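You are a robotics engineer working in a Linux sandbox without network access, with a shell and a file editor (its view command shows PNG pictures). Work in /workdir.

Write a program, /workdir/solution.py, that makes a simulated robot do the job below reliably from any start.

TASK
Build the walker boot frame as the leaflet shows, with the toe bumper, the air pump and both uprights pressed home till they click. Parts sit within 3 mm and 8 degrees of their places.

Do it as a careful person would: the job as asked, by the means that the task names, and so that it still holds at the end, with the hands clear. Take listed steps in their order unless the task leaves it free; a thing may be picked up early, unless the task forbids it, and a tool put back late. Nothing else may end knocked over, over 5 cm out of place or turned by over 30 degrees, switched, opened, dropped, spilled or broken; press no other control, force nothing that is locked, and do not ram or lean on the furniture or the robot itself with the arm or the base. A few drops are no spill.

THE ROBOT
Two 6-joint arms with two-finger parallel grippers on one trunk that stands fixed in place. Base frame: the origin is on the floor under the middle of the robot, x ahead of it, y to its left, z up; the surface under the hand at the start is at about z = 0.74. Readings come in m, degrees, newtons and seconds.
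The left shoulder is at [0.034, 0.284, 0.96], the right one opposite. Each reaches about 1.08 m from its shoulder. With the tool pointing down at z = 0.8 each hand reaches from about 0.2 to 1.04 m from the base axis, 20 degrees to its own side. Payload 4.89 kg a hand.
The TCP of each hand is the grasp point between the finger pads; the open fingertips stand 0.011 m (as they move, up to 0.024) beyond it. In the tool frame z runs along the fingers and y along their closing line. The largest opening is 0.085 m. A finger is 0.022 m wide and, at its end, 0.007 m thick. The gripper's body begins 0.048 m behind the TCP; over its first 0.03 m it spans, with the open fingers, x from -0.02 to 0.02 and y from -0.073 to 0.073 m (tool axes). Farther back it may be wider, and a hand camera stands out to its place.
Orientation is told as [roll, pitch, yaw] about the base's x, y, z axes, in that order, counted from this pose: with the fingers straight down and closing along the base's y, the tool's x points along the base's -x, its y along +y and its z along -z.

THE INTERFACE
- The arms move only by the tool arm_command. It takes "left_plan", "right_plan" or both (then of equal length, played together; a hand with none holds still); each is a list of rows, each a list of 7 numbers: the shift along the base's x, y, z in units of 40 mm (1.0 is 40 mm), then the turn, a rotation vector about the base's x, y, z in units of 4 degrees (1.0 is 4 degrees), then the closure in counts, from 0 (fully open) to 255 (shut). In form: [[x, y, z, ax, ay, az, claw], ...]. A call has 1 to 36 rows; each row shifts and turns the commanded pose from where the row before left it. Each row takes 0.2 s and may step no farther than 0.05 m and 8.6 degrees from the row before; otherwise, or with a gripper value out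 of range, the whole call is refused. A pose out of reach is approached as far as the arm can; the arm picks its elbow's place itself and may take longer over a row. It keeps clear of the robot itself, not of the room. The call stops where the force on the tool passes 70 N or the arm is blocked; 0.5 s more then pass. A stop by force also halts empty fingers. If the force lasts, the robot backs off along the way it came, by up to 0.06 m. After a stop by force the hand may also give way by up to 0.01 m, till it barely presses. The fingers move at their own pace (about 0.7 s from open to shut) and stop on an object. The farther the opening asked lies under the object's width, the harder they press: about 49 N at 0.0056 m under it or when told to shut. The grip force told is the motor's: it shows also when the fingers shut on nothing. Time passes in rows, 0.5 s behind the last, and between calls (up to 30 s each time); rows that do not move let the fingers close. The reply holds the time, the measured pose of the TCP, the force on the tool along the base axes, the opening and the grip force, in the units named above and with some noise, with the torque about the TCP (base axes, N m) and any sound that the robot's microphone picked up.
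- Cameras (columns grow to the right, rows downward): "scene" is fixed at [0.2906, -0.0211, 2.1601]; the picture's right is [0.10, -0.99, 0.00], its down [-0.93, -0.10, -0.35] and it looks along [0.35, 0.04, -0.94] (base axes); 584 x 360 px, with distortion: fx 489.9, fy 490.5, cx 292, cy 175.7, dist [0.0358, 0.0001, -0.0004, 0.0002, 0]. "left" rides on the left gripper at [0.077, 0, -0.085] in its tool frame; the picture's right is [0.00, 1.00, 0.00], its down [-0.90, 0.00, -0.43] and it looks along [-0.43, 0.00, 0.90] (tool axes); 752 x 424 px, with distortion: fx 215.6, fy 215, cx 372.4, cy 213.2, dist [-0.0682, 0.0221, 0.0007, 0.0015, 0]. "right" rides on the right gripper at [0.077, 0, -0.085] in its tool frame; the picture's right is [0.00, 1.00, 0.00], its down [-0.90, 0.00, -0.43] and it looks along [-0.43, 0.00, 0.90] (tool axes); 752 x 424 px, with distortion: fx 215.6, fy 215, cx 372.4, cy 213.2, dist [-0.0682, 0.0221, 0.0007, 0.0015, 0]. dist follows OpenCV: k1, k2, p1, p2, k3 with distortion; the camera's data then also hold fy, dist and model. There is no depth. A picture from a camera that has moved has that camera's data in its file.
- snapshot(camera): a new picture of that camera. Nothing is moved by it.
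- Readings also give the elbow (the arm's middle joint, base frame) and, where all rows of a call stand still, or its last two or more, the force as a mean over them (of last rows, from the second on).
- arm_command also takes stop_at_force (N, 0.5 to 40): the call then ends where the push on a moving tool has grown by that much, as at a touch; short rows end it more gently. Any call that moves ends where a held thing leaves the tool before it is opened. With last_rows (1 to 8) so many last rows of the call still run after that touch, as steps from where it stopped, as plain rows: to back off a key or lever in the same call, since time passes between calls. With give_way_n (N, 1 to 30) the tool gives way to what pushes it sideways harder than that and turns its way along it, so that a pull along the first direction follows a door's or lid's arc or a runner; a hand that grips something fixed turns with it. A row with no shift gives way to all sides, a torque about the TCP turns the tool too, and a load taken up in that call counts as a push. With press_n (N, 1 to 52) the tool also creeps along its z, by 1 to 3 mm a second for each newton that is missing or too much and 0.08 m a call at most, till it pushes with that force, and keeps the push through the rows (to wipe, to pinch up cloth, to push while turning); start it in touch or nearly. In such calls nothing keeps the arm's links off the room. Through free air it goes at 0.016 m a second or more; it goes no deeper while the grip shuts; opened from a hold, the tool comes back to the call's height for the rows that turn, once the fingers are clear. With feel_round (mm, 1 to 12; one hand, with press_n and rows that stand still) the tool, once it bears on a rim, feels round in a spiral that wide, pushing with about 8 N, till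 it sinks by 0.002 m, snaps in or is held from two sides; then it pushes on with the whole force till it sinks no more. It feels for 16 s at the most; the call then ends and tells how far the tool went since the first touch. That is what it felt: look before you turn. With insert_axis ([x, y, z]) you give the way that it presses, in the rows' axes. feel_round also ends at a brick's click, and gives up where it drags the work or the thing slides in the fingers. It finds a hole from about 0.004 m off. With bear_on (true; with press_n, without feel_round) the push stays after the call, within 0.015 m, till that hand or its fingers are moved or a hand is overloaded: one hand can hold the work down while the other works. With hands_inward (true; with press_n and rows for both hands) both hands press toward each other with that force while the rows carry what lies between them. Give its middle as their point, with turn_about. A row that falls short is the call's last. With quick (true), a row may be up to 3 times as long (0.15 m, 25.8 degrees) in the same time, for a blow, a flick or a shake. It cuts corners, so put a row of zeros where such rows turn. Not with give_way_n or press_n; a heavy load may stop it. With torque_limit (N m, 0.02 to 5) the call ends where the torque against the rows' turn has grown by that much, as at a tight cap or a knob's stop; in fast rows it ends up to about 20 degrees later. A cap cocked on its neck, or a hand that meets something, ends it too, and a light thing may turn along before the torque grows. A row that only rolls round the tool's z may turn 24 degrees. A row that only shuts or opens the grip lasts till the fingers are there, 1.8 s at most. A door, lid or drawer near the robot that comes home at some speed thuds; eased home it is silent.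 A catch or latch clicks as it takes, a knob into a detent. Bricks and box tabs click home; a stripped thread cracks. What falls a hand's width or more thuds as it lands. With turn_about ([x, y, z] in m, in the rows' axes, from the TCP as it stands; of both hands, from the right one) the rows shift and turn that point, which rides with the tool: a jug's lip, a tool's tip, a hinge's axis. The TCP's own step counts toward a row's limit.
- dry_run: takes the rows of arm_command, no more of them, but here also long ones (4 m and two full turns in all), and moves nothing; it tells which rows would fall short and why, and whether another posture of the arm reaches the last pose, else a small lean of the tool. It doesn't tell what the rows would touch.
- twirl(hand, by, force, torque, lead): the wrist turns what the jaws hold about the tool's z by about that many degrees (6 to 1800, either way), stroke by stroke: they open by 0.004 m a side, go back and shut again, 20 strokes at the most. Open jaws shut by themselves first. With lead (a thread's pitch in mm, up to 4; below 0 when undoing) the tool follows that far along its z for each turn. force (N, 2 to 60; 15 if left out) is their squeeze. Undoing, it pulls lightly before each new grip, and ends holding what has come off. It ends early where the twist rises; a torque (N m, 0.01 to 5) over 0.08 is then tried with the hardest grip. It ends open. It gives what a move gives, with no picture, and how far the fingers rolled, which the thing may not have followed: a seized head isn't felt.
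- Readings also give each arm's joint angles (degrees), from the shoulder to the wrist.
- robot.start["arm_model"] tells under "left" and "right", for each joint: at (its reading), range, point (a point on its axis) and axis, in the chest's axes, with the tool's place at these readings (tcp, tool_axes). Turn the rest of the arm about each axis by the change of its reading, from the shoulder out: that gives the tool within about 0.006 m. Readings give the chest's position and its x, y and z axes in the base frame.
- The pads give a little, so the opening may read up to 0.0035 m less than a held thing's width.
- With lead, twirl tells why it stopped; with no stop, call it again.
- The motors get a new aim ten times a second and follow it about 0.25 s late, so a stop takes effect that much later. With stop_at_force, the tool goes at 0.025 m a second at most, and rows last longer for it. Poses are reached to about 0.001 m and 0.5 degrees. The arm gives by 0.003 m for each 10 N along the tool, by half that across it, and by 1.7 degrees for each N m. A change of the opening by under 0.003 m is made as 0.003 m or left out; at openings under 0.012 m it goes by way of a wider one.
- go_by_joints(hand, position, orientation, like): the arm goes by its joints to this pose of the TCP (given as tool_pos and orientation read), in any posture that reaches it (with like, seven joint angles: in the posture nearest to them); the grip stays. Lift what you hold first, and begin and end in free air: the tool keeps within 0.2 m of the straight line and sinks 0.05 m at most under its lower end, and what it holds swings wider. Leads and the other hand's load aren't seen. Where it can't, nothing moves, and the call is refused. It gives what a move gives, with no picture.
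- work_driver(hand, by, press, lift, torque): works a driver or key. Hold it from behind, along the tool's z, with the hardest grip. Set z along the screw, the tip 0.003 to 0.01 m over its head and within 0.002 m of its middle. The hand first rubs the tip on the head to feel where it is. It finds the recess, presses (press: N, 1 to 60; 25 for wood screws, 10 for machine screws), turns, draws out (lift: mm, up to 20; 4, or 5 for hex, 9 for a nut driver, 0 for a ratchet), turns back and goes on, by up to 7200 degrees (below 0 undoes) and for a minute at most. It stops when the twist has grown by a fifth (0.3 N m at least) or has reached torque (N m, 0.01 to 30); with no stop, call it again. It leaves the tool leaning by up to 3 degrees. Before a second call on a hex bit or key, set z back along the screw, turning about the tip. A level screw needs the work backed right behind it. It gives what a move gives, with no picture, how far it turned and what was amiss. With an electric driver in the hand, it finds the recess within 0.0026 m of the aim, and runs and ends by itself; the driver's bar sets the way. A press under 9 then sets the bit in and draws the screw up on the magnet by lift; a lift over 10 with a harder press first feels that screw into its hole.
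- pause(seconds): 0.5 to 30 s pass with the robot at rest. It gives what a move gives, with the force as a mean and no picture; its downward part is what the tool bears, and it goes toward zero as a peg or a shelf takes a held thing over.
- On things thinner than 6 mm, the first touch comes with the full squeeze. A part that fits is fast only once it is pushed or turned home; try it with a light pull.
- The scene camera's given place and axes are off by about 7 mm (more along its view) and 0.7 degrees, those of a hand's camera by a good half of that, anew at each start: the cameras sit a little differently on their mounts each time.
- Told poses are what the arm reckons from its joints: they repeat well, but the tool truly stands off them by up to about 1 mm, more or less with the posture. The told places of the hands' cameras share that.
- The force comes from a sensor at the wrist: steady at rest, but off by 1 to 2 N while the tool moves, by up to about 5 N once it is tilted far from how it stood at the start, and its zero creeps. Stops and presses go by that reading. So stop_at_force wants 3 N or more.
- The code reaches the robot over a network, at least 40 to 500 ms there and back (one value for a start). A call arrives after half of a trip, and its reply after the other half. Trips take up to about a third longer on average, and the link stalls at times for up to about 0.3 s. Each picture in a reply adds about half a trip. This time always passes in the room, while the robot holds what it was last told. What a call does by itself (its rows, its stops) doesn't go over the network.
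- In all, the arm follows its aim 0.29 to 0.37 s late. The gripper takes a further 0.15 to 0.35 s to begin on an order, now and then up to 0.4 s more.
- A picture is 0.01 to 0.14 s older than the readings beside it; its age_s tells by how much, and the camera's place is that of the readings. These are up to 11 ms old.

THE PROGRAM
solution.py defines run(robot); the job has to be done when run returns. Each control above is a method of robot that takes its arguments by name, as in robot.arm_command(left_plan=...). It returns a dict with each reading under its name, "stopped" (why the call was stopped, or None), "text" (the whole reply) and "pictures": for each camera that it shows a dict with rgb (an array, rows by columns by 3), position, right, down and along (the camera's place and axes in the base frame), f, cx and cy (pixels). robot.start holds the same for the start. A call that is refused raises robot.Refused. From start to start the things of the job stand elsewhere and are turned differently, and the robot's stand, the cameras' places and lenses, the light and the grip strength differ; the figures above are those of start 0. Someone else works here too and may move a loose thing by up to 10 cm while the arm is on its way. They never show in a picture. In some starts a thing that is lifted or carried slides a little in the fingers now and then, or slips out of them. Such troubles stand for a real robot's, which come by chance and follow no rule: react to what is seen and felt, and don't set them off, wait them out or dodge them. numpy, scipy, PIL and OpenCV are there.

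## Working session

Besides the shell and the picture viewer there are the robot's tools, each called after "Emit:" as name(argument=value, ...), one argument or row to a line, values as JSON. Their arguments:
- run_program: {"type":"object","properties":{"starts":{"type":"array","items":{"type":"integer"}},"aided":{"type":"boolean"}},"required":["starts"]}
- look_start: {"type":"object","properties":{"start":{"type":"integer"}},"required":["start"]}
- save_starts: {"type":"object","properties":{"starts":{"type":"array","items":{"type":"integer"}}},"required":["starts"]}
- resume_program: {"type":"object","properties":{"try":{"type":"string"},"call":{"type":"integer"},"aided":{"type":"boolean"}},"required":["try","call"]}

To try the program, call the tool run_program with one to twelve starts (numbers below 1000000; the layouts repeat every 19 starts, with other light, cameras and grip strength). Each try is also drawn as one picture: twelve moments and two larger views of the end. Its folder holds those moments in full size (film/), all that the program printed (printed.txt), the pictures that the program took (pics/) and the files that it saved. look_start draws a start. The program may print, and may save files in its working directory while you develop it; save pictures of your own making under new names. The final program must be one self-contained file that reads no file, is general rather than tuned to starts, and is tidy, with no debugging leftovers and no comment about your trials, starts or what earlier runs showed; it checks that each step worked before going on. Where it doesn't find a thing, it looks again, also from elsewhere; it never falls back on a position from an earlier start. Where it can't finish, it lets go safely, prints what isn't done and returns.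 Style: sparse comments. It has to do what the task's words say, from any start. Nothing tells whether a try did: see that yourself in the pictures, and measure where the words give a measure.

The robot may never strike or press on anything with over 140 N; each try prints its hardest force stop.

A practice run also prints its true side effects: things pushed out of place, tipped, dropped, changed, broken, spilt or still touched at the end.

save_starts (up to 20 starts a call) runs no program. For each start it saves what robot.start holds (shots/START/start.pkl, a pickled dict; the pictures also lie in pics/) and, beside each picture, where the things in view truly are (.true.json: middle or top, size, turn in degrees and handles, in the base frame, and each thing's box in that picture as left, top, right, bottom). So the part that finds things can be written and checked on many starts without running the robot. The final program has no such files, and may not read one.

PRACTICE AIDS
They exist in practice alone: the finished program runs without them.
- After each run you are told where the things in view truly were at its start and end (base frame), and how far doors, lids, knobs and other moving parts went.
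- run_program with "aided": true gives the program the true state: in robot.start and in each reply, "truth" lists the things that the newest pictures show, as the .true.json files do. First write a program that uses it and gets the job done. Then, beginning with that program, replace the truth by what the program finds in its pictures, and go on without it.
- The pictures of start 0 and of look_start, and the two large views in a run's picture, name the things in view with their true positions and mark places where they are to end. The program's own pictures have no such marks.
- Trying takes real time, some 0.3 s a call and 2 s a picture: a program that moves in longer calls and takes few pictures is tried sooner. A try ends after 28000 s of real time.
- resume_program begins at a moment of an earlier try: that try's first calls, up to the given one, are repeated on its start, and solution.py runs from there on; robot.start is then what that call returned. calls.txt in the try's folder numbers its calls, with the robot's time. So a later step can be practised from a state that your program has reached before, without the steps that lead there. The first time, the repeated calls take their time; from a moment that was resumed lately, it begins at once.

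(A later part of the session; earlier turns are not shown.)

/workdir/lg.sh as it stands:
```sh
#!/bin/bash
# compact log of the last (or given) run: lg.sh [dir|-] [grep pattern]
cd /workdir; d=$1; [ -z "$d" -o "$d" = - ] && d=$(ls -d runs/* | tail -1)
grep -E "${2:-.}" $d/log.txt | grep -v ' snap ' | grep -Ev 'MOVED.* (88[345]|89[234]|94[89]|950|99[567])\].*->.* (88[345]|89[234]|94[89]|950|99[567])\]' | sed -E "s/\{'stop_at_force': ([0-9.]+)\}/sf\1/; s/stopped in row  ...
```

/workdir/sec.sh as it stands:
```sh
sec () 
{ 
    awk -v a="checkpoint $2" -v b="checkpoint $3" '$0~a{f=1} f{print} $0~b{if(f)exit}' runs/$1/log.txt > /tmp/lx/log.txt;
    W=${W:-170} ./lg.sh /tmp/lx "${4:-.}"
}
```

```bash
cd /workdir && cat src/e_parts.py; W=125 ./lg.sh runs/037_start1021 'DROP|checkpoint|truth AT upright tip' | tail -40
```

```text
# ---------------------------------------------------------------- how each part is handled

class Hold:
    """A way to grip a part: the tool's pose in the part's frame, from that of the fingertips, and the openings."""

    def __init__(self, tips, width, spare=6.0, squeeze=8.0, rank=0):
        self.tool, self.rank = tips @ shift(z=-fingertip(width)), rank
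        self.width, self.open, self.shut = width, min(width + 2 * spare, FULL_OPEN), width - squeeze


def tips_over(x, y, z, side, lean):
    """The pose of the fingertips that has their lower corner at the height z."""
    return hand_pose((x, y, z + 11 * abs(np.sin(np.radians(lean)))), side, lean)


def pinches(shape, lines, squeeze=8.0, clear=2.3):
    """Grips from all round each line (point, direction, width) that stay clear of what the part may lie on."""
    holds = []
    for (rank, spare, short), (at, axis, width) in itertools.product(((0, 6, 0), (1, 3.5, 0), (2, 3.5, 5)), lines):
        for angle, across in itertools.product(range(0, 360, 15), (axis, -axis)):
            along = carry(turn(axis, angle), np.roll(axis, 1))
            room = shape.size / 2 + np.sign(along) * (shape.middle - at) - clear - 11 * np.sqrt(abs(1 - along ** 2))
            depth = min(14, *(room / np.maximum(abs(along), 0.6))[abs(along) > 0.6]) - short
            tips = frame(np.c_[np.cross(across, along), across, along], at + depth * along)
            hold = Hold(tips, width, spare, squeeze, rank)
            if short < shape.size.min() / 3 and gap(hold.tool @ gripper_boxes(hold.open + 6), shape.boxes) > 0:
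                holds.append(hold)
    return holds


class Part:
    """A thing on the table. It has a pose where it lies, a grip while it is held, and a seat on the shell.

    holds      grips from which it can be fitted, the best first
    spares     further grips, good for moving it elsewhere or turning it over
    alike      turns that leave it looking the same
    sides      turns that bring it onto another side on which it can rest
    entry      the height over its seat at which it meets the shell
    play       how far it may be off, along and across the shell, and still go in
    shoulder   the height over its seat of a step that it has to pass
    clicks     whether it is pressed home
    steady_at  where on the shell the other hand holds that down meanwhile, and from which side
    soft       the width under which it squashes in a grip"""

    def __init__(self, name, shape, seat=None, level=0.0, holds=(), spares=(), alike=(), sides=(), entry=0.0,
                 play=(0.5, 0.5), shoulder=None, clicks=False, steady_at=None, soft=0.0):
        self.name, self.shape, self.seat, self.holds, self.spares = name, shape, seat, holds, spares
        self.alike, self.sides = [np.eye(4), *alike], [np.eye(4), *sides]
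        self.entry, self.play, self.shoulder = entry, play, shoulder
        self.clicks, self.steady_at, self.soft = clicks, steady_at, soft
        self.rest = shift(z=TABLE + level)
        self.pose = self.home = self.last_seen = self.grip = self.hold = None
        self.slant = np.eye(4)
        self.placed = False

    @property
    def seated_tool(self):
        """The pose in the shell's frame at which the tool has brought the held part to its seat."""
        return self.seat @ self.slant @ inv(self.grip)

    @property
    def middle(self):
        return carry(self.pose, self.shape.middle)

    def around(self, distance):
        return self.middle[:2] + [[-distance], [distance]]

    def settled(self):
        """Its pose, freed of any rise or tilt against the way it rests."""
        spin = self.pose[:3, :3] @ self.rest[:3, :3].T
        lying = turn(Z, heading([spin[0, 0] + spin[1, 1], spin[1, 0] - spin[0, 1]])) @ self.rest
        return shift(*(self.middle - carry(lying, self.shape.middle))[:2]) @ lying


def foam(name, shape, bottom, xs, width, level=0.0):
    """Foam is held lightly, as its holes narrow in a grip."""
    holds = [Hold(tips_over(xs[0], 0, 2.2, 180, lean), width, 5, 5.5) for lean in (0, 7, 14)]
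    spares = pinches(shape, [(np.array([x, 0, 4.5]), Y, width) for x in xs], 7)
    return Part(name, shape, shift(PEG_X, 0, bottom), level, holds, spares, entry=PEG_TOP - bottom, play=(0.8, 0.8),
                soft=58.3)


def insole():
    return foam("insole", insole_shape(), INSIDE, [97], 58.7, level=18)


def wedges():
    kinds = [("green", 119.1, [88, 50]), ("yellow", 92.2, [50, 30]), ("red", 66.1, [26])]
    return [foam(f"{colour} wedge", wedge_shape(colour, end), INSIDE + 8 + 9 * k, xs, 58)
            for k, (colour, end, xs) in enumerate(kinds)]


def pump():
    shape = pump_shape()
    holds = [Hold(hand_pose((0, 0, 20), side, lean) @ shift(z=12), 36, 9)
             for lean in (15, 25, 35, 45) for side in (180, 210)]
    return Part("pump", shape, shift(NIPPLE_X, 0, BOSS_TOP), holds=holds, spares=pinches(shape, [(18 * Z, Y, 36)], 8, 4),
                alike=[turn(Z, angle) for angle in range(15, 360, 15)], sides=[turn(Y, 107)],
                entry=NIPPLE_TOP - BOSS_TOP, play=(0.6, 0.6), clicks=True, steady_at=(42, 0, INSIDE + 8, 0), soft=37.3)


def bumper():
    shape = bumper_shape()
    holds = [Hold(tips_over(0, 0, 12, -90, lean), 30.4) for lean in (10, 20, 30, 40)]
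    return Part("bumper", shape, shift(TONGUE_X + 3.5, 0, INSIDE), holds=holds,
                spares=pinches(shape, [(shape.middle, X, 30.4), (shape.middle, Z, 36)]), entry=TONGUE_TOP - INSIDE,
                clicks=True, steady_at=(SOCKET_X, -SOCKET_Y, SOCKET_TOP, 180))


def on_uprights(name, shape, seat, **details):
    return [Part(f"{side} {name}", shape, shift(SOCKET_X, y, SOCKET_FOOT) @ seat, **details)
            for side, y in (("far", SOCKET_Y), ("near", -SOCKET_Y))]


def uprights():
    shape = upright_shape()
    holds = [Hold(tips_over(x, 0, -11, 180, lean), 38) for lean in (-45, -37, -29) for x in (115, 130)]
    spares = pinches(shape, [(x * X, Y, width) for x, width in ((108, 38), (132, 38), (68, 44))], clear=1.4)
    return on_uprights("upright", shape, frame(np.c_[Z, -X, -Y]), level=21, holds=holds, spares=spares,
                       alike=[turn(X, 180)], entry=SOCKET_TOP - SOCKET_FOOT, play=(2.5, 0.45), clicks=True)


def sleeves(name, shape, step, shoulder=None, through=True):
    """Guides and tips are taken from the heel's side, so that the upright passes between the fingers."""
    holds = [Hold(tips_over(x, 0, 2.5, 180, lean), 16) for lean in (40, 46, 34) for x in (-2, -9)]
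    widths = shape.size + [0.6, 0.4, 0]
    spares = pinches(shape, [(shape.middle, np.eye(3)[k], widths[k]) for k in (1, 0, 2)], clear=3)
    alike = [shape.turned(axis, 180) for axis in (Z, X, Y)[:3 if through else 1]]
    return on_uprights(name, shape, shift(z=step), holds=holds, spares=spares, alike=alike, sides=[turn(X, 90)],
                       entry=215 - step, play=(2.5, 0.45), shoulder=shoulder)


 truth AT upright tip [851.0 -311.0 752.0] -89/0
 truth AT upright tip [952.0 -266.0 752.0] -125/0
!! DROP at [748.6 -268.1 852.5][-0.1 -0.2 -90.2]
== checkpoint far wide guide call 323
== checkpoint near wide guide call 348
!! DROP at [939.5 -306.6 940.7][4.1 2.1 66.7]
== checkpoint far narrow guide call 417
!! DROP at [812.0 -194.1 1035.7][-0.1 0.1 -84.5]
!! DROP at [720.6 57.3 881.5][-2.1 1.1 -83.3]
 truth AT upright tip [736.0 115.0 756.0] 116/90
!! DROP at [727.4 100.3 777.8][93.7 1.3 130.4]
 truth AT upright tip [736.0 106.0 756.0] 134/90
!! DROP at [727.2 93.4 779.4][91.6 0.5 140.8]
 truth AT upright tip [729.0 106.0 756.0] 135/90
 truth AT upright tip [710.0 71.0 756.0] -135/90
 truth AT upright tip [709.0 69.0 760.0] 90/0
 truth AT upright tip [943.0 139.0 996.0] -78/0
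== checkpoint far tip call 1942
!! DROP at [738.3 45.1 939.8][-3.7 3.3 -77.1]
 truth AT upright tip [739.0 104.0 756.0] -80/90
!! DROP at [746.6 91.6 800.7][67.9 -44.4 -5.3]
 truth AT upright tip [744.0 59.0 756.0] -3/90
!! DROP at [769.9 57.6 857.8][81.8 -16.0 11.2]
 truth AT upright tip [803.0 -59.0 748.0] -174/90
 truth AT upright tip [824.0 114.0 996.0] -78/0
== checkpoint near tip call 2080
```

```bash
cd /workdir && for d in runs/036_*; do echo == $d; W=150 ./lg.sh $d 'held thing left|is not in the fingers' | head -12; done; sed -n 1,200p harness.py
```

```text
== runs/036_start1014
!! Trouble: the insole is not in the fingers.
!! Trouble: the red wedge is not in the fingers.
!! Trouble: the right arm was stopped: stopped in row 14 (right hand): the held thing left the tool; the commanded pose is now the measured one.
== runs/036_start1015
!! Trouble: the insole is not in the fingers.
!! Trouble: the left arm was stopped: stopped in row 1 (left hand): the held thing left the tool; the commanded pose is now the measured one.
!! Trouble: the left arm was stopped: stopped in row 16 (left hand): the held thing left the tool; the commanded pose is now the measured one.
== runs/036_start1016
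!! Trouble: the left arm was stopped: stopped in row 10 (left hand): the held thing left the tool; the commanded pose is now the measured one.
!! Trouble: the left arm was stopped: stopped in row 10 (left hand): the held thing left the tool; the commanded pose is now the measured one.
== runs/036_start1017
== runs/036_start1018
!! Trouble: the insole is not in the fingers.
!! Trouble: the insole is not in the fingers.
!! Trouble: the left arm was stopped: stopped in row 12 (left hand): the held thing left the tool; the commanded pose is now the measured one.
== runs/036_start1019
!! Trouble: the left arm was stopped: stopped in row 10 (left hand): the held thing left the tool; the commanded pose is now the measured one.
!! Trouble: the left arm was stopped: stopped in row 1 (left hand): the held thing left the tool; the commanded pose is now the measured one.
!! Trouble: the left arm was stopped: stopped in row 9 (left hand): the held thing left the tool; the commanded pose is now the measured one.
!! Trouble: the left arm was stopped: stopped in row 8 (left hand): the held thing left the tool; the commanded pose is now the measured one.
!! Trouble: the left arm was stopped: stopped in row 13 (left hand): the held thing left the tool; the commanded pose is now the measured one.
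== runs/036_start1021
== runs/036_start1022
!! Trouble: the left arm was stopped: stopped in row 13 (left hand): the held thing left the tool; the commanded pose is now the measured one.
!! Trouble: the near tip is not in the fingers.
!! Trouble: the near tip is not in the fingers.
!! Trouble: the near tip is not in the fingers.
!! Trouble: the near tip is not in the fingers.
!! Trouble: the near tip is not in the fingers.
"""Dev harness: logs calls and fits, checkpoints the job for resume_program."""
import os, sys, pickle, time, glob, traceback
import numpy as np
import lib
from lib import *
np.set_printoptions(precision=2, suppress=True, linewidth=200)
TRUTH={}; RESUMED=[0]; LOG=None; REC=[]; CALLS=[0]; JOB=[None]; PIC=[0]
def log(*a):
    print(*a,file=LOG,flush=True)
def f(v,n=1): return '['+' '.join(f'{x:.{n}f}' for x in np.ravel(v))+']'
def pp(P): return f(P[:3,3])+f(Rotation.from_matrix(P[:3,:3]).as_euler('xyz',degrees=True))
def short(t):
    if not t: return ''
    return 'TOUCH' if 'changed by as much' in t else 'LEFT-TOOL' if 'left the tool' in t else t
def oth(r,h):
    F=r[('right' if h=='left' else 'left')+'_force']
    return 'other'+f(F,0) if norm(F)>7 else ''
class Spy:
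    def __init__(s,r): s.r=r; s.start=r.start; s.Refused=r.Refused; s.truth={}
    def note(s,T,cam,pic):
        j=JOB[0]; held=[a for a in j.arms if a.held]
        for t in T:
            c=np.array(t['centre'])*1000; first=t['name'] not in s.truth; L=s.truth.setdefault(t['name'],[])
            h=[a for a in held if norm(carry(a.tool@a.held.grip,a.held.shape.middle)-c)<45 and a.held.name.split()[-2 if a.held.name.split()[-1] in('wedge','guide') else -1] in t['name']]
            if h:
                a=h[0]; log(f'   truth held {t["name"]} in tool {f(carry(inv(a.tool),c))} mine {f(carry(a.held.grip,a.held.shape.middle))} yaw{t["yaw"]} tilt{t["tilt"]}')
            elif all(norm(k-c)>2.5 for k in L):
                L.append(c)
                if CALLS[0]>45 or RESUMED[0]: log(f'   truth AT {t["name"]} {f(c,1)} {t["yaw"]:.0f}/{t["tilt"]:.0f}')
        TRUTH[CALLS[0]]=T
    def __getattr__(s,name):
        fn=getattr(s.r,name)
        def call(**k):
            CALLS[0]+=1
            r=fn(**k)
            if name=='snapshot':
                PIC[0]+=1
                for p in r['pictures'].values(): p['n']=CALLS[0]
                log(f'#{CALLS[0]} snap {k["camera"]}')
                if r.get('truth'): s.note(r['truth'],k['camera'],r['pictures'][k['camera']])
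                return r
            o={a:b for a,b in k.items() if 'plan' not in a}
            for h in('left','right'):
                if h+'_plan' in k or name=='pause':
                    R=np.array(k.get(h+'_plan',[[0]*7]))
                    extra={a:b for a,b in r.items() if a not in s.start and 'mean' not in a and a!='truth' and 'allow' not in a and 'stopped in' not in a and 'so far' not in a}
                    log(f'#{CALLS[0]} t{r["t"]:.1f} {h[0].upper()} n{len(R)} {f(R[:,:3].sum(0)*40)}{f(R[:,3:6].sum(0)*4,0)} c{int(R[-1,6])} {o or ""} -> {f(np.array(r[h+"_tool_pos"])*1000)} F{f(r[h+"_force"])} T{f(r[h+"_torque"],2)} w{r[h+"_grip_width"]*1000:.1f} g{r[h+"_grasp_force"]:.1f} {short(r["stopped"])} {extra or ""} {oth(r,h)}')
            return r
        return call
_adjust=lib.adjust
def name_of(shape):
    j=JOB[0]
    for p in (j.parts if j else []):
        if p.shape is shape: return p.name
    return 'insole%.2f'%(shape.size[1]/92) if shape.colour=='navy' else '?'
def spy_adjust(fits,views,*a,**k):
    r=_adjust(fits,views,*a,**k)
    caller=sys._getframe(1).f_code.co_name
    if caller not in('find','<listcomp>','<genexpr>','follow'): record(caller.replace('check_',''),[fits],views)
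    return r
def record(caller,fits,views):
    if 1:
        for t in fits:
            log(f'   fit[{caller}] {name_of(t.shape)} v{[v.picture.get("n") for v in views]} sup{t.support:.2f} n{t.seen} tinge{views[-1].tinge(t.shape,t.drawn(t.change),t.blockers):.2f} d{f(t.change,2)} {pp(t.pose)}')
            for v in views:
                REC.append(dict(n=v.picture.get('n'),name=name_of(t.shape),pose=t.drawn(t.change),rigid=t.pose,squash=t.squash,first=t.first,spread=t.spread,pivot=t.pivot,blockers=t.blockers,errors=v.lens.errors.copy(),tints=list(v.lens.tints[-9:]),fingers=v.fingers,caller=caller,meta={a:b for a,b in v.picture.items() if a!='rgb'}))
lib.adjust=spy_adjust
_follow=lib.follow
def spy_follow(fit,view):
    r=_follow(fit,view); record(sys._getframe(1).f_code.co_name.replace('check_',''),[fit],[view])
    if r is not fit: record('SLID',[r],[view]); log('   slid by',f(stride(inv(view.tool)@fit.first@inv(fit.first)@fit.pivot,inv(view.tool)@r.pose@inv(fit.first)@fit.pivot)))
    return r
lib.follow=spy_follow
lib.print=lambda *a: (log('!!',*a),print(*a))
_find=lib.Scene.find
def spy_find(self,part,views,*a,**k):
    ok=_find(self,part,views,*a,**k)
    log(f'   find {part.name} v{[v.picture.get("n") for v in views]} {pp(part.pose) if ok else None}')
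    return ok
lib.Scene.find=spy_find
def spy(name,show=lambda r:r):
    fn=getattr(lib.Job,name,None)
    if fn is None: return
    def w(self,*a,**k):
        t=time.process_time(); tag=' '.join(x.name if hasattr(x,'name') else pp(x.tool) if isinstance(x,Hold) else '' for x in a)
        log('>>',name,tag); r=fn(self,*a,**k)
        if show: log('<<',name,show(r))
        return r
    setattr(lib.Job,name,w)
for n in('pick','relay','steady','aim','aim_from_aside','fit_part','put_down','recover','secure','locate','search','retrieve','lay_aside','pat_down','check_shell'): spy(n,None)
spy('shell_place',pp); spy('slide_in'); spy('press_home'); spy('seated'); spy('work_out',lambda t:f'{pp(t.pose)} sup{t.support:.2f} n{t.seen}')
_wo=lib.Job.work_out
def work_out(self,part,views,eye,place):
    fit=_wo(self,part,views,eye,place); os.makedirs('/workdir/fallen',exist_ok=True)
    k=part.name.split()[-2 if part.name.split()[-1] in('wedge','guide') else -1]
    T=[t for v in views for t in TRUTH.get(v.picture.get('n'),[]) if k in t['name'] and (k!='upright' or 'tip' not in t['name'])]
    pickle.dump(dict(state=state(self),part=self.parts.index(part),eye=eye,place=place,truth=T,pose=fit.pose,support=fit.support,
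        views=[(v.picture,v.lens is self.left.lens,v.fingers) for v in views]),open('/workdir/fallen/%d_%s_%d.pkl'%(time.time(),k,CALLS[0]),'wb'))
    return fit
lib.Job.work_out=work_out
def key(r): return '%.2f_%.4f_%.4f'%(r['t'],r['left_tool_pos'][0],r['right_tool_pos'][1])
def state(job):
    return dict(reply={a:b for a,b in job.reply.items() if a!='pictures'},start=job.first,calls=CALLS[0],parts=[{a:b for a,b in vars(p).items() if a in('pose','grip','placed','rest','hold','slant','home','last_seen')} for p in job.parts],
      arms=[dict(errors=a.lens.errors,tints=a.lens.tints,bias=a.bias,claw=a.claw,held=job.parts.index(a.held) if a.held else None) for a in job.arms],
      rest={a:b for a,b in vars(job).items() if isinstance(b,(bool,float,int,np.ndarray))})
def save(job,label):
    if label: job.left.send(np.zeros((1,6)))
    S=state(job)
    if not label: return pickle.dump(S,open('crash.pkl','wb'))
    os.makedirs('/workdir/ckpt',exist_ok=True)
    pickle.dump(S,open('/workdir/ckpt/'+key(job.reply)+'.pkl','wb'))
    log(f'== checkpoint {label} call {CALLS[0]}')
def begin(robot,cls):
    global LOG
    LOG=open('log.txt','w'); spy=Spy(robot); CALLS[0]=0; REC.clear()
    if robot.start['t']>0:
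        RESUMED[0]=1; k=np.array(key(robot.start).split('_'),float)
        fn=max((n for n in glob.glob('/workdir/ckpt/*.pkl') if (abs(np.array(n[14:-4].split('_'),float)-k)<[.35,.002,.002]).all()),key=os.path.getmtime)
        S=pickle.load(open(fn,'rb')); spy.start=S['start']; job=cls(spy); job.reply=robot.start; CALLS[0]=S['calls']
        for p,d in zip(job.parts,S['parts']): vars(p).update(d)
        for a,d in zip(job.arms,S['arms']):
            a.lens.errors,a.lens.tints,a.bias,a.claw=d['errors'],d['tints'],d['bias'],d['claw']; a.held=job.parts[d['held']] if d['held'] is not None else None
        vars(job).update(S['rest'])
        for p in job.parts:
            if p.home is None and p.pose is not None: p.home=p.settled()
            if p.placed: job.shell.shape.colour+=' '+p.shape.colour
    else: job=cls(spy)
    job.first={a:b for a,b in spy.start.items()}; JOB[0]=job
    return job
def session(robot,cls,fn):
    job=begin(robot,cls); t=time.process_time()
    try: fn(job)
    except Exception: log(traceback.format_exc()); print(traceback.format_exc()[-120:]); save(job,'')
    pickle.dump(REC,open('fits.pkl','wb')); log('cpu',time.process_time()-t)
```

```bash
cd /workdir && for d in runs/036_*; do echo == $d; grep -E -A40 'LEFT-TOOL' $d/log.txt | grep -E 'LEFT-TOOL|truth AT|>> retrieve' | sed -E 's/ T\[[^]]*\]//; s/ F\[[^]]*\]//' | cut -c1-150 | head -14; done
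```

```text
== runs/036_start1014
#63 t148.3 L n3 [0.0 0.0 0.0][0 0 0] c96  -> [711.2 -109.3 779.0] w63.2 g0.0 LEFT-TOOL  
>> retrieve insole
#85 t192.8 L n3 [0.0 0.0 0.0][0 0 0] c96  -> [711.0 -109.2 779.0] w56.4 g11.2 LEFT-TOOL  
#86 t194.1 L n1 [0.0 0.0 25.0][0 0 0] c96  -> [710.5 -109.0 803.8] w53.0 g0.0 LEFT-TOOL  
>> retrieve insole
#182 t330.9 L n1 [0.0 0.0 30.0][0 0 0] c98  -> [705.0 464.2 808.8] w52.0 g0.0 LEFT-TOOL  
>> retrieve red wedge
#404 t672.0 R n26 [-105.3 326.5 9.0][-35 3 -167] c231  -> [791.0 -127.3 824.5] w7.1 g0.1 LEFT-TOOL  
>> retrieve far narrow guide
== runs/036_start1015
#64 t159.8 L n1 [0.0 0.0 25.0][0 0 0] c96  -> [712.1 -84.7 804.3] w53.3 g0.1 LEFT-TOOL  
>> retrieve insole
#277 t509.1 L n26 [47.6 -108.6 201.7][71 -63 -59] c165  -> [747.8 215.1 806.1] w30.0 g0.0 LEFT-TOOL  
>> retrieve near upright
#384 t706.1 L n21 [155.7 401.5 267.3][0 -1 7] c231  -> [779.6 -63.3 1058.6] w8.1 g0.1 LEFT-TOOL {'heard': 'thud'} 
>> retrieve near wide guide
== runs/036_start1016
#63 t155.6 L n3 [0.0 0.0 0.0][0 0 0] c96  -> [717.2 -99.0 778.6] w54.0 g4.6 LEFT-TOOL  
#103 t214.2 L n3 [0.0 0.0 0.0][0 0 0] c98  -> [915.7 398.7 760.8] w54.0 g5.7 LEFT-TOOL  
#245 t442.3 L n27 [140.9 -89.4 200.4][73 -66 -57] c165  -> [684.4 194.7 1011.2] w30.0 g0.1 LEFT-TOOL {'heard': 'thud'} 
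>> retrieve near upright
#337 t610.6 L n22 [162.2 417.0 266.9][-0 -0 21] c231  -> [673.3 -269.6 1060.7] w8.0 g0.0 LEFT-TOOL {'heard': 'thud'} 
>> retrieve near wide guide
== runs/036_start1017
== runs/036_start1018
#63 t143.1 L n3 [0.0 0.0 0.0][0 0 0] c96  -> [735.7 -65.2 779.8] w62.7 g0.0 LEFT-TOOL  
>> retrieve insole
#91 t190.4 L n1 [0.4 -0.2 -24.2][0 -0 0] c96 {'stop_at_force': 8} -> [895.5 78.3 839.5] w53.6 g0.0 LEFT-TOOL  
>> retrieve insole
#150 t296.5 L n3 [0.0 0.0 0.0][0 0 0] c96  -> [895.7 73.6 817.5] w55.2 g4.5 LEFT-TOOL  
#151 t298.0 L n1 [0.0 0.0 34.6][0 0 0] c96  -> [896.0 73.6 852.2] w53.6 g0.2 LEFT-TOOL  
>> retrieve insole
#181 t341.7 L n3 [0.0 0.0 0.0][0 0 0] c96  -> [896.1 74.9 817.7] w62.7 g0.0 LEFT-TOOL  
>> retrieve insole
#238 t420.9 L n1 [-0.1 -0.0 -12.0][0 -0 0] c98 {'stop_at_force': 3.5} -> [894.2 86.6 829.1] w49.9 g0.0 LEFT-TOOL  
#554 t912.4 L n12 [94.2 40.2 258.8][0 -0 12] c231  -> [808.4 124.1 1060.4] w8.3 g0.0 LEFT-TOOL {'heard': 'thud'} 
>> retrieve near narrow guide
== runs/036_start1019
#241 t453.3 L n27 [55.0 -95.8 199.0][71 -67 -57] c165  -> [759.7 201.5 1016.3] w29.1 g0.0 LEFT-TOOL {'heard': 'thud'} 
>> retrieve near upright
#265 t493.6 L n26 [26.9 -88.2 199.2][69 -66 -56] c165  -> [764.8 193.7 805.8] w29.5 g0.1 LEFT-TOOL  
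>> retrieve near upright
#474 t886.3 L n13 [101.6 66.1 259.4][-0 -0 12] c231  -> [720.4 64.4 1046.7] w8.1 g0.0 LEFT-TOOL {'heard': 'thud'} 
>> retrieve near narrow guide
#498 t933.4 L n24 [112.8 91.6 235.2][-89 11 39] c231  -> [716.2 41.7 1053.5] w8.4 g0.1 LEFT-TOOL {'heard': 'thud'} 
>> retrieve near narrow guide
#630 t1214.9 L n13 [108.1 73.6 256.6][-1 0 11] c231  -> [822.8 134.3 1057.4] w8.1 g0.0 LEFT-TOOL {'heard': 'thud'} 
== runs/036_start1021
#63 t138.0 L n3 [0.0 0.0 0.0][0 0 0] c96  -> [720.5 -66.5 779.3] w54.0 g2.2 LEFT-TOOL  
== runs/036_start1022
#491 t788.6 L n13 [102.3 77.2 259.8][0 -0 11] c231  -> [803.5 117.1 1060.0] w6.8 g0.0 LEFT-TOOL {'heard': 'thud'} 
>> retrieve near tip
```

```bash
cd /workdir && . sec.sh; sec 037_start1021 'far narrow guide' 'far tip' 'DROP|<< work_out|>> pick|truth AT.*narrow|Trouble|STOPPED' | cut -c1-120 | awk 'NR<=22 || /pick|STOPPED/' | head -50; grep -n "WORKTOP" src/*.py | head -3; cat runs/037_start1021/printed.txt | tail -5; ls runs/037_start1021
```

```text
>> pick left near narrow guide [-17.7 0 28.3][180.0 40.0 180.0] 
!! DROP at [812.0 -194.1 1035.7][-0.1 0.1 -84.5]
!! Trouble: the left arm was stopped: the held thing left the tool.
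 truth AT narrow strap guide [625.0 -121.0 8.0] 68/90
<< work_out [919.7 42.3 785.8][-90.0 0 -142.9] sup0.16 n364
<< work_out [939.4 23.9 805.9][180.0 0 118.5] sup0.22 n457
<< work_out [927.5 2.6 768.8][-83.9 5.0 -69.1] sup0.50 n92
<< work_out [901.5 43.3 785.7][-90.0 0 -129.0] sup0.14 n413
<< work_out [944.0 27.5 785.6][-90.0 0 124.6] sup0.12 n447
<< work_out [927.4 31.3 751.7][86.7 47.5 6.5] sup0.58 n43
<< work_out [925.2 23.0 789.0][90.0 0 -146.4] sup0.26 n416
<< work_out [940.1 28.7 784.8][90.0 0 -121.2] sup0.22 n423
<< work_out [563.1 293.7 774.4][5.9 -90.0 134.4] sup0.22 n477
!! Trouble: the near narrow guide was not found.
<< work_out [921.2 43.7 785.0][90.0 0 37.4] sup0.15 n379
<< work_out [919.7 41.4 785.6][90.0 0 34.8] sup0.18 n490
<< work_out [950.1 -0.1 776.4][0 0 68.6] sup0.21 n424
<< work_out [899.9 41.0 793.1][90.0 0 84.0] sup0.17 n459
<< work_out [903.2 13.6 813.8][-166.0 -90.0 27.8] sup0.31 n263
<< work_out [556.7 293.0 774.1][-35.8 -90.0 166.9] sup0.24 n496
!! Trouble: the near narrow guide was not found.
<< work_out [936.6 17.0 784.3][90.0 0 -147.6] sup0.16 n405
!! STOPPED the near narrow guide could not be put in its place
>> pick right far tip [-4.7 0 29.5][180.0 15.0 180.0] 
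>> pick left far tip [0 19.4 6.8][0 75.0 -90.0] 
>> pick left far tip [0 19.4 6.8][0 75.0 -90.0] 
>> pick left far tip [0 19.4 6.8][0 75.0 -90.0] 
>> pick left far tip [0 19.8 23.5][180.0 60.0 90.0] 
>> pick left far tip [-17.7 0 28.3][180.0 40.0 180.0] 
src/c_vision.py:4:WORKTOP = np.array([[610, -560], [1140, 620]])
src/c_vision.py:74:        points = grid(WORKTOP + [[20, 80], [-40, -60]], 10, TABLE).reshape(-1, 3)
src/c_vision.py:237:    corners = np.clip(np.clip(corners, *WORKTOP), view.eye[:2] - 420, view.eye[:2] + 420)
STOPPED the near narrow guide could not be put in its place
missing ['near narrow guide']
calls.txt
crash.pkl
film
film.png
fits.pkl
log.txt
pics
printed.txt
solution.py
stop_near_narrow_guide.pkl
```

```bash
cd /workdir && cat src/c_vision.py
```

```text
# ---------------------------------------------------------------- seeing

MOUNT = shift(77, 0, -84.5) @ turn(Y, -25.5) @ turn(Z, 90)
WORKTOP = np.array([[610, -560], [1140, 620]])

# Against the table's colour: log red/green, log blue/green, tolerance, least and most log brightness.
COLOURS = {
    "green": (-0.81, -0.37, 0.35, -3, 3), "yellow": (0.09, -0.95, 0.40, -3, 3), "red": (0.89, 0.10, 0.40, -3, 3),
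    "teal": (-0.85, 0.18, 0.35, -3, 3), "navy": (-0.23, 0.62, 0.20, -3, -0.3), "blue": (-0.52, 0.68, 0.28, -3, 3),
    "brown": (0.15, -0.19, 0.13, -3, 3), "grey": (-0.09, 0.19, 0.13, -1.1, 3), "white": (-0.08, 0.14, 0.10, -0.15, 3),
    "black": (-0.06, 0.16, 0.22, -5, -0.72),
}


def viewpoint(target, distance, side, lean):
    """The tool's pose from which its camera sees the target clear of the fingers."""
    pose = hand_pose((0, 0, 0), side, lean)
    sight = carry(pose @ MOUNT, distance * unit(np.array([0, -0.2, 1])))
    return shift(*(target - sight)) @ pose


class Lens:
    """A camera's departures from its data (mount, focal length, centre, distortion) and its colour cast."""
    SPREAD = np.array([5, 5, 5, 0.5, 0.5, 0.5, 0.003, 0.7, 0.7, 0.003])

    def __init__(self):
        self.errors = np.zeros(10)
        self.tints = []


class View:
    """A hand camera's picture with the geometry that goes with it."""

    def __init__(self, picture, lens, fingers):
        self.picture, self.lens = picture, lens
        self.rgb = cv2.GaussianBlur(picture["rgb"].astype(np.float32), (0, 0), 0.6)
        axes = Rotation.from_matrix(np.transpose([picture[key] for key in ("right", "down", "along")]))
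        self.told = frame(axes.as_matrix(), np.multiply(picture["position"], 1000))
        self.tool = self.told @ inv(MOUNT)
        self.fingers = self.tool @ fingers
        self.tones = self.table_tones()

    @property
    def eye(self):
        return carry(self.told, self.lens.errors[:3])

    def project(self, points, errors=None):
        errors = self.lens.errors if errors is None else errors
        local = carry(inv(nudged(self.told, errors[:6])), points)
        x, y = (local[..., i] / np.maximum(local[..., 2], 1e-3) for i in (0, 1))
        k1, k2, p1, p2, _ = self.picture["dist"]
        r = x * x + y * y
        gain = 1 + r * (k1 + errors[9] + r * k2)
        flat = np.stack([x * gain + 2 * p1 * x * y + p2 * (r + 2 * x * x),
                         y * gain + 2 * p2 * x * y + p1 * (r + 2 * y * y)], -1)
        focal = np.array([self.picture["f"], self.picture["fy"]]) * (1 + errors[6])
        centre = np.array([self.picture["cx"], self.picture["cy"]]) - 0.5
        return np.clip(flat * focal + centre + errors[7:9], -1e4, 1e4)

    def inside(self, pixels, margin):
        return ((pixels > margin) & (pixels < np.subtract(self.rgb.shape[1::-1], 1 + margin))).all(-1)

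    def open_to(self, points, blockers=(), slack=2.0):
        """Which points the camera has a free sight of."""
        free = self.inside(self.project(points), 2)
        boxes = np.concatenate([self.fingers, np.reshape(blockers, (-1, 4, 4))])
        free[free] = ~hidden(self.eye, points[free], boxes, slack)
        return free

    def table_tones(self):
        """Each pixel's two hue figures and its brightness, counted from those of the table."""
        logs = np.log(self.rgb + 8)
        tones = np.dstack([logs[..., 0] - logs[..., 1], logs[..., 2] - logs[..., 1], logs.mean(2)])
        points = grid(WORKTOP + [[20, 80], [-40, -60]], 10, TABLE).reshape(-1, 3)
        column, row = self.project(points[self.open_to(points)]).astype(int).T
        seen = tones[row, column]
        if len(seen) > 1500 or not self.lens.tints:
            counts, *bins = np.histogram2d(*seen[:, :2].T, 80, [[-0.4, 0.4], [-0.6, 0.2]])
            peak = np.unravel_index(cv2.GaussianBlur(counts, (0, 0), 1.5).argmax(), counts.shape)
            self.lens.tints.append([bins[i][peak[i]] + 0.005 for i in (0, 1)])
        tint = np.median(self.lens.tints[-9:], 0)
        table = seen[norm(seen[:, :2] - tint, axis=1) < 0.06, 2]
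        return tones - np.float32([*tint, np.median(table) if len(table) > 20 else 5.0])

    def likeness(self, shape, points):
        """From -1 where the picture is unlike the shape's colours at these points to 1 where it is like them."""
        tones = cv2.remap(self.tones, np.float32(self.project(points)), None, cv2.INTER_LINEAR)
        best = -1
        for red, blue, tolerance, least, most in map(COLOURS.get, shape.colour.split()):
            hue = 3 * (1 - np.hypot(tones[..., 0] - red, tones[..., 1] - blue) / tolerance)
            light = 8 * np.minimum(tones[..., 2] - least, most - tones[..., 2])
            best = np.clip(np.minimum(hue, light), best, 1)
        return best

    def tinge(self, shape, pose, blockers):
        """How well the colour within the shape's outline suits it."""
        points = carry(pose, shape.core)
        points = points[self.open_to(points, blockers)]
        return self.likeness(shape, points[None]).mean() if len(points) else 0.0


def grid(corners, cell, z):
    xs, ys = (np.arange(corners[0][i], corners[1][i], cell) for i in (0, 1))
    return np.stack(np.meshgrid(xs, ys, [z], indexing="ij"), -1)[:, :, 0]


def trace(view, shape, pose, blockers, reach):
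    """The shape's visible edge points, the picture's edges near them, their normals and their weights."""
    points, axes = carry(pose, shape.edges[:, :3]), pose[:3, :3]
    first, second, widths = shape.edges[:, 6:9], shape.edges[:, 9:12], shape.edges[:, 12:]
    sight = view.eye - points
    scale = view.picture["f"] / norm(sight, axis=1)
    facing = np.stack([(side @ axes.T * unit(sight)).sum(1) for side in (first, second)], 1)
    crease = ((first * second).sum(1) < 0.6) & ((facing * widths).min(1) * scale > 3)
    shown = np.where(widths[:, 0] > 0, (facing.prod(1) <= 0) | crease, facing[:, 0] > 0.25)
    pixels = view.project(points)
    along = view.project(points + 0.1 * shape.edges[:, 3:6] @ axes.T) - pixels
    shown &= view.inside(pixels, reach + 4) & (norm(along, axis=1) > 0.03 * scale)
    own = pose @ shape.boxes if len(shape.solids) > 1 else np.empty((0, 4, 4))
    shown[shown] = view.open_to(points[shown], np.concatenate([blockers, own]))
    points, pixels, along = points[shown], pixels[shown], unit(along[shown])
    across = along[:, ::-1] * [1, -1]
    if not len(points):
        return points, pixels, across, np.zeros(0)
    offsets = np.arange(-reach - 1.5, reach + 1.6, 0.5)
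    lines = pixels[:, None] + across[:, None] * offsets[:, None]
    profile = np.mean([cv2.remap(view.rgb, np.float32(lines + k * along[:, None]), None, cv2.INTER_CUBIC)
                       for k in (-1, 0, 1)], 0)
    slope, offsets = norm(profile[:, 2:] - profile[:, :-2], axis=2), offsets[2:-2]
    before, here, after = slope[:, :-2], slope[:, 1:-1], slope[:, 2:]
    merit = ((here > before) & (here >= after)) * np.sqrt(here) * np.exp(-0.8 * (offsets / reach) ** 2)
    best = np.arange(len(points)), merit.argmax(1)
    before, here, after = before[best], here[best], after[best]
    found = offsets[best[1]] + np.clip(0.25 * (before - after) / np.minimum(before - 2 * here + after, -1e-6), -1, 1)
    weights = (merit[best] > 0) * here ** 2 / (here ** 2 + 36)
    return points, pixels + across * found[:, None], across, weights


class Fit:
    """A shape's pose, free to move about a pivot by about 'spread', and how well the pictures bear it out.

    A seventh figure in 'spread' lets the shape's width along the pivot's y depart from 'squash'."""

    def __init__(self, shape, pose, spread, blockers, pivot=None, squash=1.0):
        self.shape, self.first, self.blockers, self.squash = shape, pose, blockers, squash
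        self.spread = np.r_[spread, 1e-6][:7]
        self.pivot = shift(*carry(pose, shape.middle)) if pivot is None else pivot
        self.change = np.zeros(7)
        self.support = self.latest = 0.0
        self.seen = 0

    def drawn(self, change):
        narrowing = np.diag([1, self.squash + change[6], 1, 1])
        return nudged(self.pivot, change[:6]) @ narrowing @ inv(self.pivot) @ self.first

    @property
    def pose(self):
        return nudged(self.pivot, self.change[:6]) @ inv(self.pivot) @ self.first


def adjust(fit, views, reaches=(5, 3, 1.5, 1.5), lens=None, guesses=None):
    """Moves the shape onto the edges in the views; given a lens, corrects that as well.

    'guesses' holds a pose for each view, by which the first round finds its edges."""
    spread = np.concatenate([fit.spread] + [Lens.SPREAD] * bool(lens))
    for reach in reaches:
        traces = []
        for view in views:
            pose = guesses[view] if guesses else fit.drawn(fit.change)
            points, *rest = trace(view, fit.shape, pose, fit.blockers, reach)
            traces.append((view, carry(inv(pose), points), *rest))
        widest, guesses = 20 if guesses else reach / 2, None

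        def misses(values):
            drawn, errors = fit.drawn(values), values[7:] if lens else None
            return np.concatenate([((view.project(carry(drawn, points), errors) - pixels) * across).sum(1)
                                   for view, points, pixels, across, _ in traces])

        values = np.concatenate([fit.change] + ([lens.errors] if lens else []))
        weights = np.concatenate([entry[-1] for entry in traces])
        miss = misses(values)
        slopes = np.array([misses(values + 0.01 * step) - miss for step in np.diag(spread)]).T * 100
        step = np.zeros(len(values))
        for width in np.geomspace(widest, max(0.3, reach / 6), 6):
            trust = 6 * weights / (1 + ((miss + slopes @ step) / width) ** 2)
            normal = slopes.T * trust @ slopes + np.eye(len(values))
            step = -np.linalg.solve(normal, slopes.T * trust @ miss + values / spread)
        values = values + step * spread
        fit.change, fit.seen = values[:7], len(weights)
        borne, count = weights * (abs(miss + slopes @ step) < 0.8), len(traces[-1][-1])
        fit.support, fit.latest = borne.sum() / max(fit.seen, 1), borne[fit.seen - count:].sum() / max(count, 1)
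        if lens:
            lens.errors = values[7:]
    return fit


def hopped(fit, views, hops, spread):
    """The best fit that can be reached by hops of these sizes, as edges close together may trap a plain one."""
    pivot, steps = fit.pivot, [step for step in np.diag(hops) if step.any()]
    for _ in range(5):
        starts = [nudged(pivot, by) @ inv(pivot) @ fit.pose for by in (np.zeros(6), *steps, *-np.array(steps))]
        better = max((adjust(Fit(fit.shape, start, spread, fit.blockers, pivot, fit.squash), views, (5, 3, 1.5))
                      for start in starts), key=lambda entry: entry.support)
        if better.support < fit.support + 0.03:
            break
        fit = better
    return fit


def follow(fit, view):
    """Fits a held part. A slide between the pads is taken only where it suits the picture clearly better."""
    best = hopped(adjust(fit, [view]), [view], (4, 0, 4, 0, 7, 0), (3, 0.1, 3, 0.1, 5, 0.1, 0.01))
    return best if best.support > max(0.55, fit.support + 0.04 + 6 / (fit.seen + 1)) else fit


def stencil(view, shape, pose, centre, cell, radius):
    """The shape as seen on a level plane round 'centre': positive within its outline, negative just outside."""
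    mask = np.zeros((2 * radius + 1,) * 2, np.uint8)
    for solid in shape.solids:
        rays = carry(pose, solid) - view.eye
        flat = view.eye[:2] + rays[..., :2] * (centre[2] - view.eye[2]) / np.minimum(rays[..., 2:], -1)
        cells = np.int32(((flat - centre[:2]) / cell + radius)[..., ::-1] * 16)
        walls = np.stack([cells[:-1], np.roll(cells[:-1], 1, 1), np.roll(cells[1:], 1, 1), cells[1:]], 2)
        for face in (cells[0], cells[-1], *walls.reshape(-1, 4, 2)):
            cv2.fillPoly(mask, [face], 1, shift=4)
    border = cv2.dilate(mask, cv2.getStructuringElement(cv2.MORPH_ELLIPSE, (7, 7))) - mask
    inner = mask * 2.0 - cv2.erode(mask, np.ones((7, 7)))
    return np.float32(inner / max(inner.sum(), 1) - border / max(border.sum(), 1)) / 2


def spot(view, shape, rest, blockers, corners, count=3):
    """Likely poses, with their scores, of a shape that lies as in 'rest' but for its place and heading."""
    level = carry(rest, shape.middle)[2]
    length, width = np.sort(np.ptp(carry(rest, shape.points), axis=0)[:2])[::-1]
    cell = np.clip(length / 70, 1.2, 6)
    radius = int((0.55 * length + 1.2 * np.ptp(carry(rest, shape.points)[:, 2])) / cell) + 5
    corners = np.clip(np.clip(corners, *WORKTOP), view.eye[:2] - 420, view.eye[:2] + 420)
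    points = grid(corners + np.array([[-1], [1]]) * radius * cell, cell, level)
    rough = points[::3, ::3]
    free = view.open_to(rough.reshape(-1, 3), blockers).reshape(rough.shape[:2])
    evidence = view.likeness(shape, points)
    evidence *= cv2.resize(np.float32(free), evidence.shape[::-1])
    near, wide = (cv2.GaussianBlur(evidence, (0, 0), share * width / cell) for share in (0.3, 0.9))
    peaks = np.where(near > -0.2, near - 0.7 * wide, 0)[radius:-radius, radius:-radius]

    def best_near(at, yaws, slack):
        low = np.maximum(np.subtract(at, slack), radius)
        high = np.minimum(np.add(at, slack + 1), np.subtract(evidence.shape, radius))
        window = evidence[low[0] - radius:high[0] + radius, low[1] - radius:high[1] + radius]
        results = []
        for yaw in yaws:
            kernel = stencil(view, shape, lying(points[at], yaw), points[at], cell, radius)
            scores = cv2.matchTemplate(window, kernel, cv2.TM_CCORR)
            results.append((scores.max(), tuple(low + np.unravel_index(scores.argmax(), scores.shape)), yaw))
        return max(results)

    def lying(place, yaw):
        return shift(*place) @ turn(Z, yaw) @ shift(*-carry(rest, shape.middle)) @ rest

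    found = []
    pitch = np.degrees(8 * cell / length)
    for _ in range(count):
        if not peaks.size or peaks.max() < 0.15:
            break
        peak = np.unravel_index(peaks.argmax(), peaks.shape)
        cv2.circle(peaks, (int(peak[1]), int(peak[0])), int(0.6 * length / cell), 0, -1)
        yaws = np.arange(0, shape.repeat, pitch)
        _, at, yaw = best_near(tuple(np.add(peak, radius)), yaws, int(0.45 * length / cell))
        for around in (yaw, yaw + 180)[:1 + (shape.repeat > 180)]:
            fine = around + np.linspace(-1.5, 1.5, 13) * pitch if len(yaws) > 1 else yaws
            score, place, exact = best_near(at, fine, 8)
            found.append((score, lying(points[place], exact)))
    return sorted(found, key=lambda entry: -entry[0])


class Shadow:
    """A view cast onto the table round a place: above zero where it shows the shape's colour, zero where unsure."""

    def __init__(self, view, shape, known, place, half, cell):
        self.eye, self.shape, self.corner, self.cell = view.eye, shape, place[:2] - half, cell
        self.points = grid([self.corner, place[:2] + half], cell, TABLE)
        rough = self.points[::2, ::2]
        free = view.open_to(rough.reshape(-1, 3), known).reshape(rough.shape[:2])
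        free &= ((rough[..., :2] > WORKTOP[0] - 15) & (rough[..., :2] < WORKTOP[1] + 90)).all(2)
        self.map = view.likeness(shape, self.points)
        self.map *= cv2.resize(np.float32(free), self.map.shape[::-1])
        width = np.sort(shape.size)[1] / cell
        near, wide = (cv2.GaussianBlur(np.maximum(self.map, 0), (0, 0), share * width) for share in (0.25, 1.0))
        self.blots = near - wide

    def cells(self, points):
        rays = points - self.eye
        flat = self.eye[:2] + rays[:, :2] * (TABLE - self.eye[2]) / np.minimum(rays[:, 2:], -1)
        return np.float32((flat - self.corner) / self.cell)[:, ::-1]

    def peaks(self, count):
        """The places on the table behind the likeliest patches of colour."""
        blots = self.blots.copy()
        for _ in range(count):
            row, column = map(int, np.unravel_index(blots.argmax(), blots.shape))
            if blots[row, column] > 0.2:
                yield self.points[row, column]
            cv2.circle(blots, (column, row), int(0.7 * self.shape.size.max() / self.cell), 0, -1)

    def overlap(self, pose):
        mask = np.zeros(self.map.shape, np.uint8)
        outline = cv2.convexHull(self.cells(carry(pose, self.shape.solids[0].reshape(-1, 3))))
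        cv2.fillConvexPoly(mask, np.int32(np.clip(outline, -2000, 2000) * 16), 1, shift=4)
        return cv2.mean(self.map, mask)[0] * cv2.countNonZero(mask)


def outlined(shape, shadows, eye, place):
    """Poses, on the line from the eye to the place, whose outlines best cover the colour in all the shadows."""
    def cover(pose):
        return sum(shadow.overlap(pose) for shadow in shadows)

    def climb(pose):
        best = cover(pose)
        for size in (16, 8, 4, 2, 1):
            before = None
            while best != before:
                before = best
                for by in size * steps:
                    moved = stepped(pose @ shift(*shape.middle), by) @ shift(*-shape.middle)
                    best, pose = max((best, pose), (cover(moved), moved), key=lambda entry: entry[0])
        return best, pose

    steps = np.vstack([np.eye(6), -np.eye(6)]) * np.repeat([1, 110 / shape.size.max()], 3)
    line = place + np.arange(2, 250, 3)[:, None] * (eye - place) / (eye[2] - place[2])
    agreement = sum(cv2.remap(shadow.blots, shadow.cells(line)[None], None, cv2.INTER_LINEAR) for shadow in shadows)
    centre = shift(*line[agreement.argmax()])
    starts = []
    for side in (np.eye(4), turn(X, 90), turn(Y, 90)):
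        poses = [centre @ turn(Z, yaw) @ side @ shift(*-shape.middle) for yaw in range(0, 360, 12)]
        starts += [max(poses[first:first + 15], key=cover) for first in (0, 15)]
    return [pose for _, pose in sorted(map(climb, starts), key=lambda entry: -entry[0])[:4]]
```

```bash
cd /workdir && for r in 1015 1017 1022; do echo == $r; n=$(grep -n 'does not go home' runs/036_start$r/log.txt | head -1 | cut -d: -f1); sed -n "$((n-26)),$((n))p" runs/036_start$r/log.txt | grep -v ' snap ' | sed -E "s/\{'stop_at_force': ([0-9.]+)\}/sf\1/; s/ T\[[^]]*\]//; s/ +/ /g" | cut -c1-150 | tail -17; done
```

```text
== 1015
>> aim_from_aside left far wide guide
#348 t644.9 R n20 [325.9 581.9 132.1][9 -32 33] c171 -> [887.2 102.0 1133.1] F[-1.0 -1.4 -0.7] w28.1 g0.1 
 truth held wide strap guide in tool [-3.9 -1.0 22.3] mine [-4.7 -0.0 22.8] yaw102.0 tilt2
 truth MOVED boot upright [826 113 893]-78/0 -> [945 139 893]-78/0
 truth MOVED boot upright [945 139 893]-78/0 -> [826 113 893]-78/0
 fit[fit_post] far upright v[349] sup0.78 n145 tinge-0.51 d[2.40 1.12 -0.41 0.00 0.00 0.10 0.00] [946.6 140.3 787.5][-137.2 -89.9 149.1]
 fit[aim_from_aside] far wide guide v[349] sup0.80 n88 tinge0.78 d[2.33 0.00 2.39 -0.00 0.88 0.00 -0.00] [946.1 141.4 1010.9][-0.0 1.8 -78.0]
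 fit[fit_post] far upright v[347] sup0.72 n128 tinge-0.42 d[-0.00 -0.00 -0.12 0.00 -0.10 0.00 -0.00] [946.8 139.5 785.1][177.2 -89.8 -165.2]
>> slide_in left far wide guide 
#350 t646.7 L n1 [-0.3 0.0 -6.0][-2 -1 0] c231 sf3.5 -> [942.1 156.9 1035.4] F[-0.3 0.1 -1.4] w15.9 g27.5 
#351 t648.2 L n1 [-0.0 0.0 -12.1][-0 0 -0] c231 sf3.5 -> [941.9 156.7 1022.9] F[0.8 -0.3 -0.9] w15.9 g28.0 
#352 t651.3 L n2 [0.2 0.2 -52.9][-0 0 -0] c231 sf3.5 -> [942.1 156.4 970.0] F[0.3 -0.4 -0.8] w15.9 g27.8 
#353 t652.9 L n1 [0.1 0.3 -12.0][-0 0 -0] c231 sf3.5 -> [942.3 157.4 963.0] F[0.1 0.1 -0.2] w15.9 g27.9 TOUCH 
#354 t654.2 L n2 [0.1 -0.4 -63.9][0 0 -0] c231 sf3.5 -> [942.2 157.4 963.0] F[0.7 0.5 -0.2] w15.9 g28.6 TOUCH 
<< slide_in 60.894740354270766
#355 t656.0 L n4 [0.0 0.0 74.1][0 0 0] c231 -> [942.1 157.1 1036.7] F[0.9 0.0 -2.1] w15.9 g27.5 
!! Trouble: the far wide guide does not go home.
== 1017
 truth MOVED wide strap guide [945 139 884]-78/0 -> [826 113 884]-78/0
 truth MOVED narrow strap guide [946 139 949]102/0 -> [827 114 949]-78/0
 truth held upright tip in tool [-2.5 1.1 22.4] mine [-2.4 -0.4 23.7] yaw102.0 tilt1
 truth MOVED wide strap guide [826 113 884]-78/0 -> [945 139 884]-78/0
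 truth MOVED narrow strap guide [827 114 949]-78/0 -> [946 139 949]102/0
 truth MOVED boot upright [946 139 893]-78/0 -> [827 114 893]-78/0
 truth MOVED boot upright [827 114 893]-78/0 -> [946 139 893]-78/0
 fit[fit_post] far upright v[434] sup0.87 n76 tinge0.84 d[0.42 -1.47 -2.14 -0.00 -0.00 -0.32 -0.00] [946.0 140.0 785.2][111.8 -89.6 -99.6]
 fit[aim_from_aside] far tip v[434] sup0.81 n33 tinge0.80 d[1.84 0.00 -1.61 -0.00 -0.09 0.00 -0.00] [945.6 141.1 1012.5][0.2 0.1 -78.0]
 fit[fit_post] far upright v[432] sup0.88 n58 tinge0.95 d[0.00 0.01 -0.69 -0.00 0.23 -0.00 0.00] [943.7 139.9 784.7][21.8 -89.9 -9.5]
>> slide_in left far tip 
#435 t715.9 L n1 [1.0 -2.5 -9.6][0 0 0] c231 sf3.5 -> [941.6 153.8 1030.9] F[-0.5 1.0 0.8] w15.9 g30.0 
#436 t717.2 L n1 [0.1 0.3 -11.9][-0 -0 -0] c231 sf3.5 -> [941.7 154.2 1023.8] F[0.4 1.4 0.4] w15.9 g30.0 TOUCH {'heard': 'pop'} 
#437 t718.3 L n1 [0.1 0.3 -14.8][-0 -0 -0] c231 sf3.5 -> [941.6 154.6 1023.3] F[-0.2 1.9 0.5] w15.9 g29.9 TOUCH {'heard': 'snap'} 
<< slide_in 11.259573278903996
#438 t719.2 L n1 [0.0 0.0 9.7][0 0 0] c231 -> [941.8 154.7 1032.5] F[0.1 1.4 -0.5] w15.9 g30.0 
!! Trouble: the far tip does not go home.
== 1022
 truth held narrow strap guide in tool [-2.2 -0.1 25.2] mine [-3.0 0.1 21.8] yaw102.0 tilt7
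 truth MOVED boot upright [946 141 893]-78/0 -> [827 115 893]-78/0
 truth MOVED boot upright [827 115 893]-78/0 -> [946 141 893]-78/0
 fit[fit_post] far upright v[395] sup0.80 n112 tinge-0.55 d[1.29 1.44 -0.72 -0.00 0.00 -0.24 -0.00] [825.9 116.0 785.5][67.2 -89.7 -55.2]
 fit[aim_from_aside] far narrow guide v[395] sup0.33 n81 tinge0.80 d[-1.52 -0.00 2.86 -0.00 -1.09 -0.00 0.00] [827.0 112.7 1012.4][0.1 -0.0 -77.9]
 fit[SLID] far narrow guide v[395] sup0.80 n77 tinge0.56 d[-3.35 0.01 2.40 -0.03 7.37 0.02 -0.00] [826.4 116.0 1008.4][0.1 7.4 -77.9]
 slid by [3.0 -3.2 2.3 -4.8 -2.2 3.3]
 fit[fit_post] far upright v[393] sup0.75 n84 tinge-0.30 d[0.00 0.01 -0.20 -0.00 0.03 -0.00 0.00] [825.8 113.7 784.2][23.6 -89.8 -11.5]
>> slide_in left near narrow guide 
#396 t633.4 L n1 [-0.2 2.9 -7.1][-7 -1 0] c231 sf3.5 -> [822.4 132.9 1034.9] F[-1.5 -2.3 0.4] w16.0 g29.6 
#397 t634.7 L n1 [-0.0 0.2 -12.3][-0 0 0] c231 sf3.5 -> [822.3 133.0 1028.0] F[-0.8 -1.6 0.3] w16.0 g29.0 TOUCH {'heard': 'pop'} 
#398 t635.8 L n1 [0.8 0.4 6.3][0 -0 -0] c231 sf3.5 -> [823.2 132.6 1034.2] F[-1.3 -2.0 0.4] w16.0 g29.3 {'heard': 'snap'} 
#399 t637.2 L n1 [-0.1 0.4 -12.0][-0 0 -0] c231 sf3.5 -> [822.9 133.8 1026.5] F[-1.6 -2.1 0.1] w16.0 g28.8 TOUCH 
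#400 t640.4 L n2 [-0.0 -0.3 -63.2][-0 0 -0] c231 sf3.5 -> [822.6 133.2 972.4] F[-2.1 -1.4 -0.1] w16.0 g28.6 TOUCH {'heard': 'pop'} 
<< slide_in 6.093218964621204
#401 t641.9 L n4 [0.0 0.0 63.9][0 0 0] c231 -> [823.1 133.1 1036.1] F[-1.2 -1.5 0.4] w16.0 g29.2 
!! Trouble: the near narrow guide does not go home.
```

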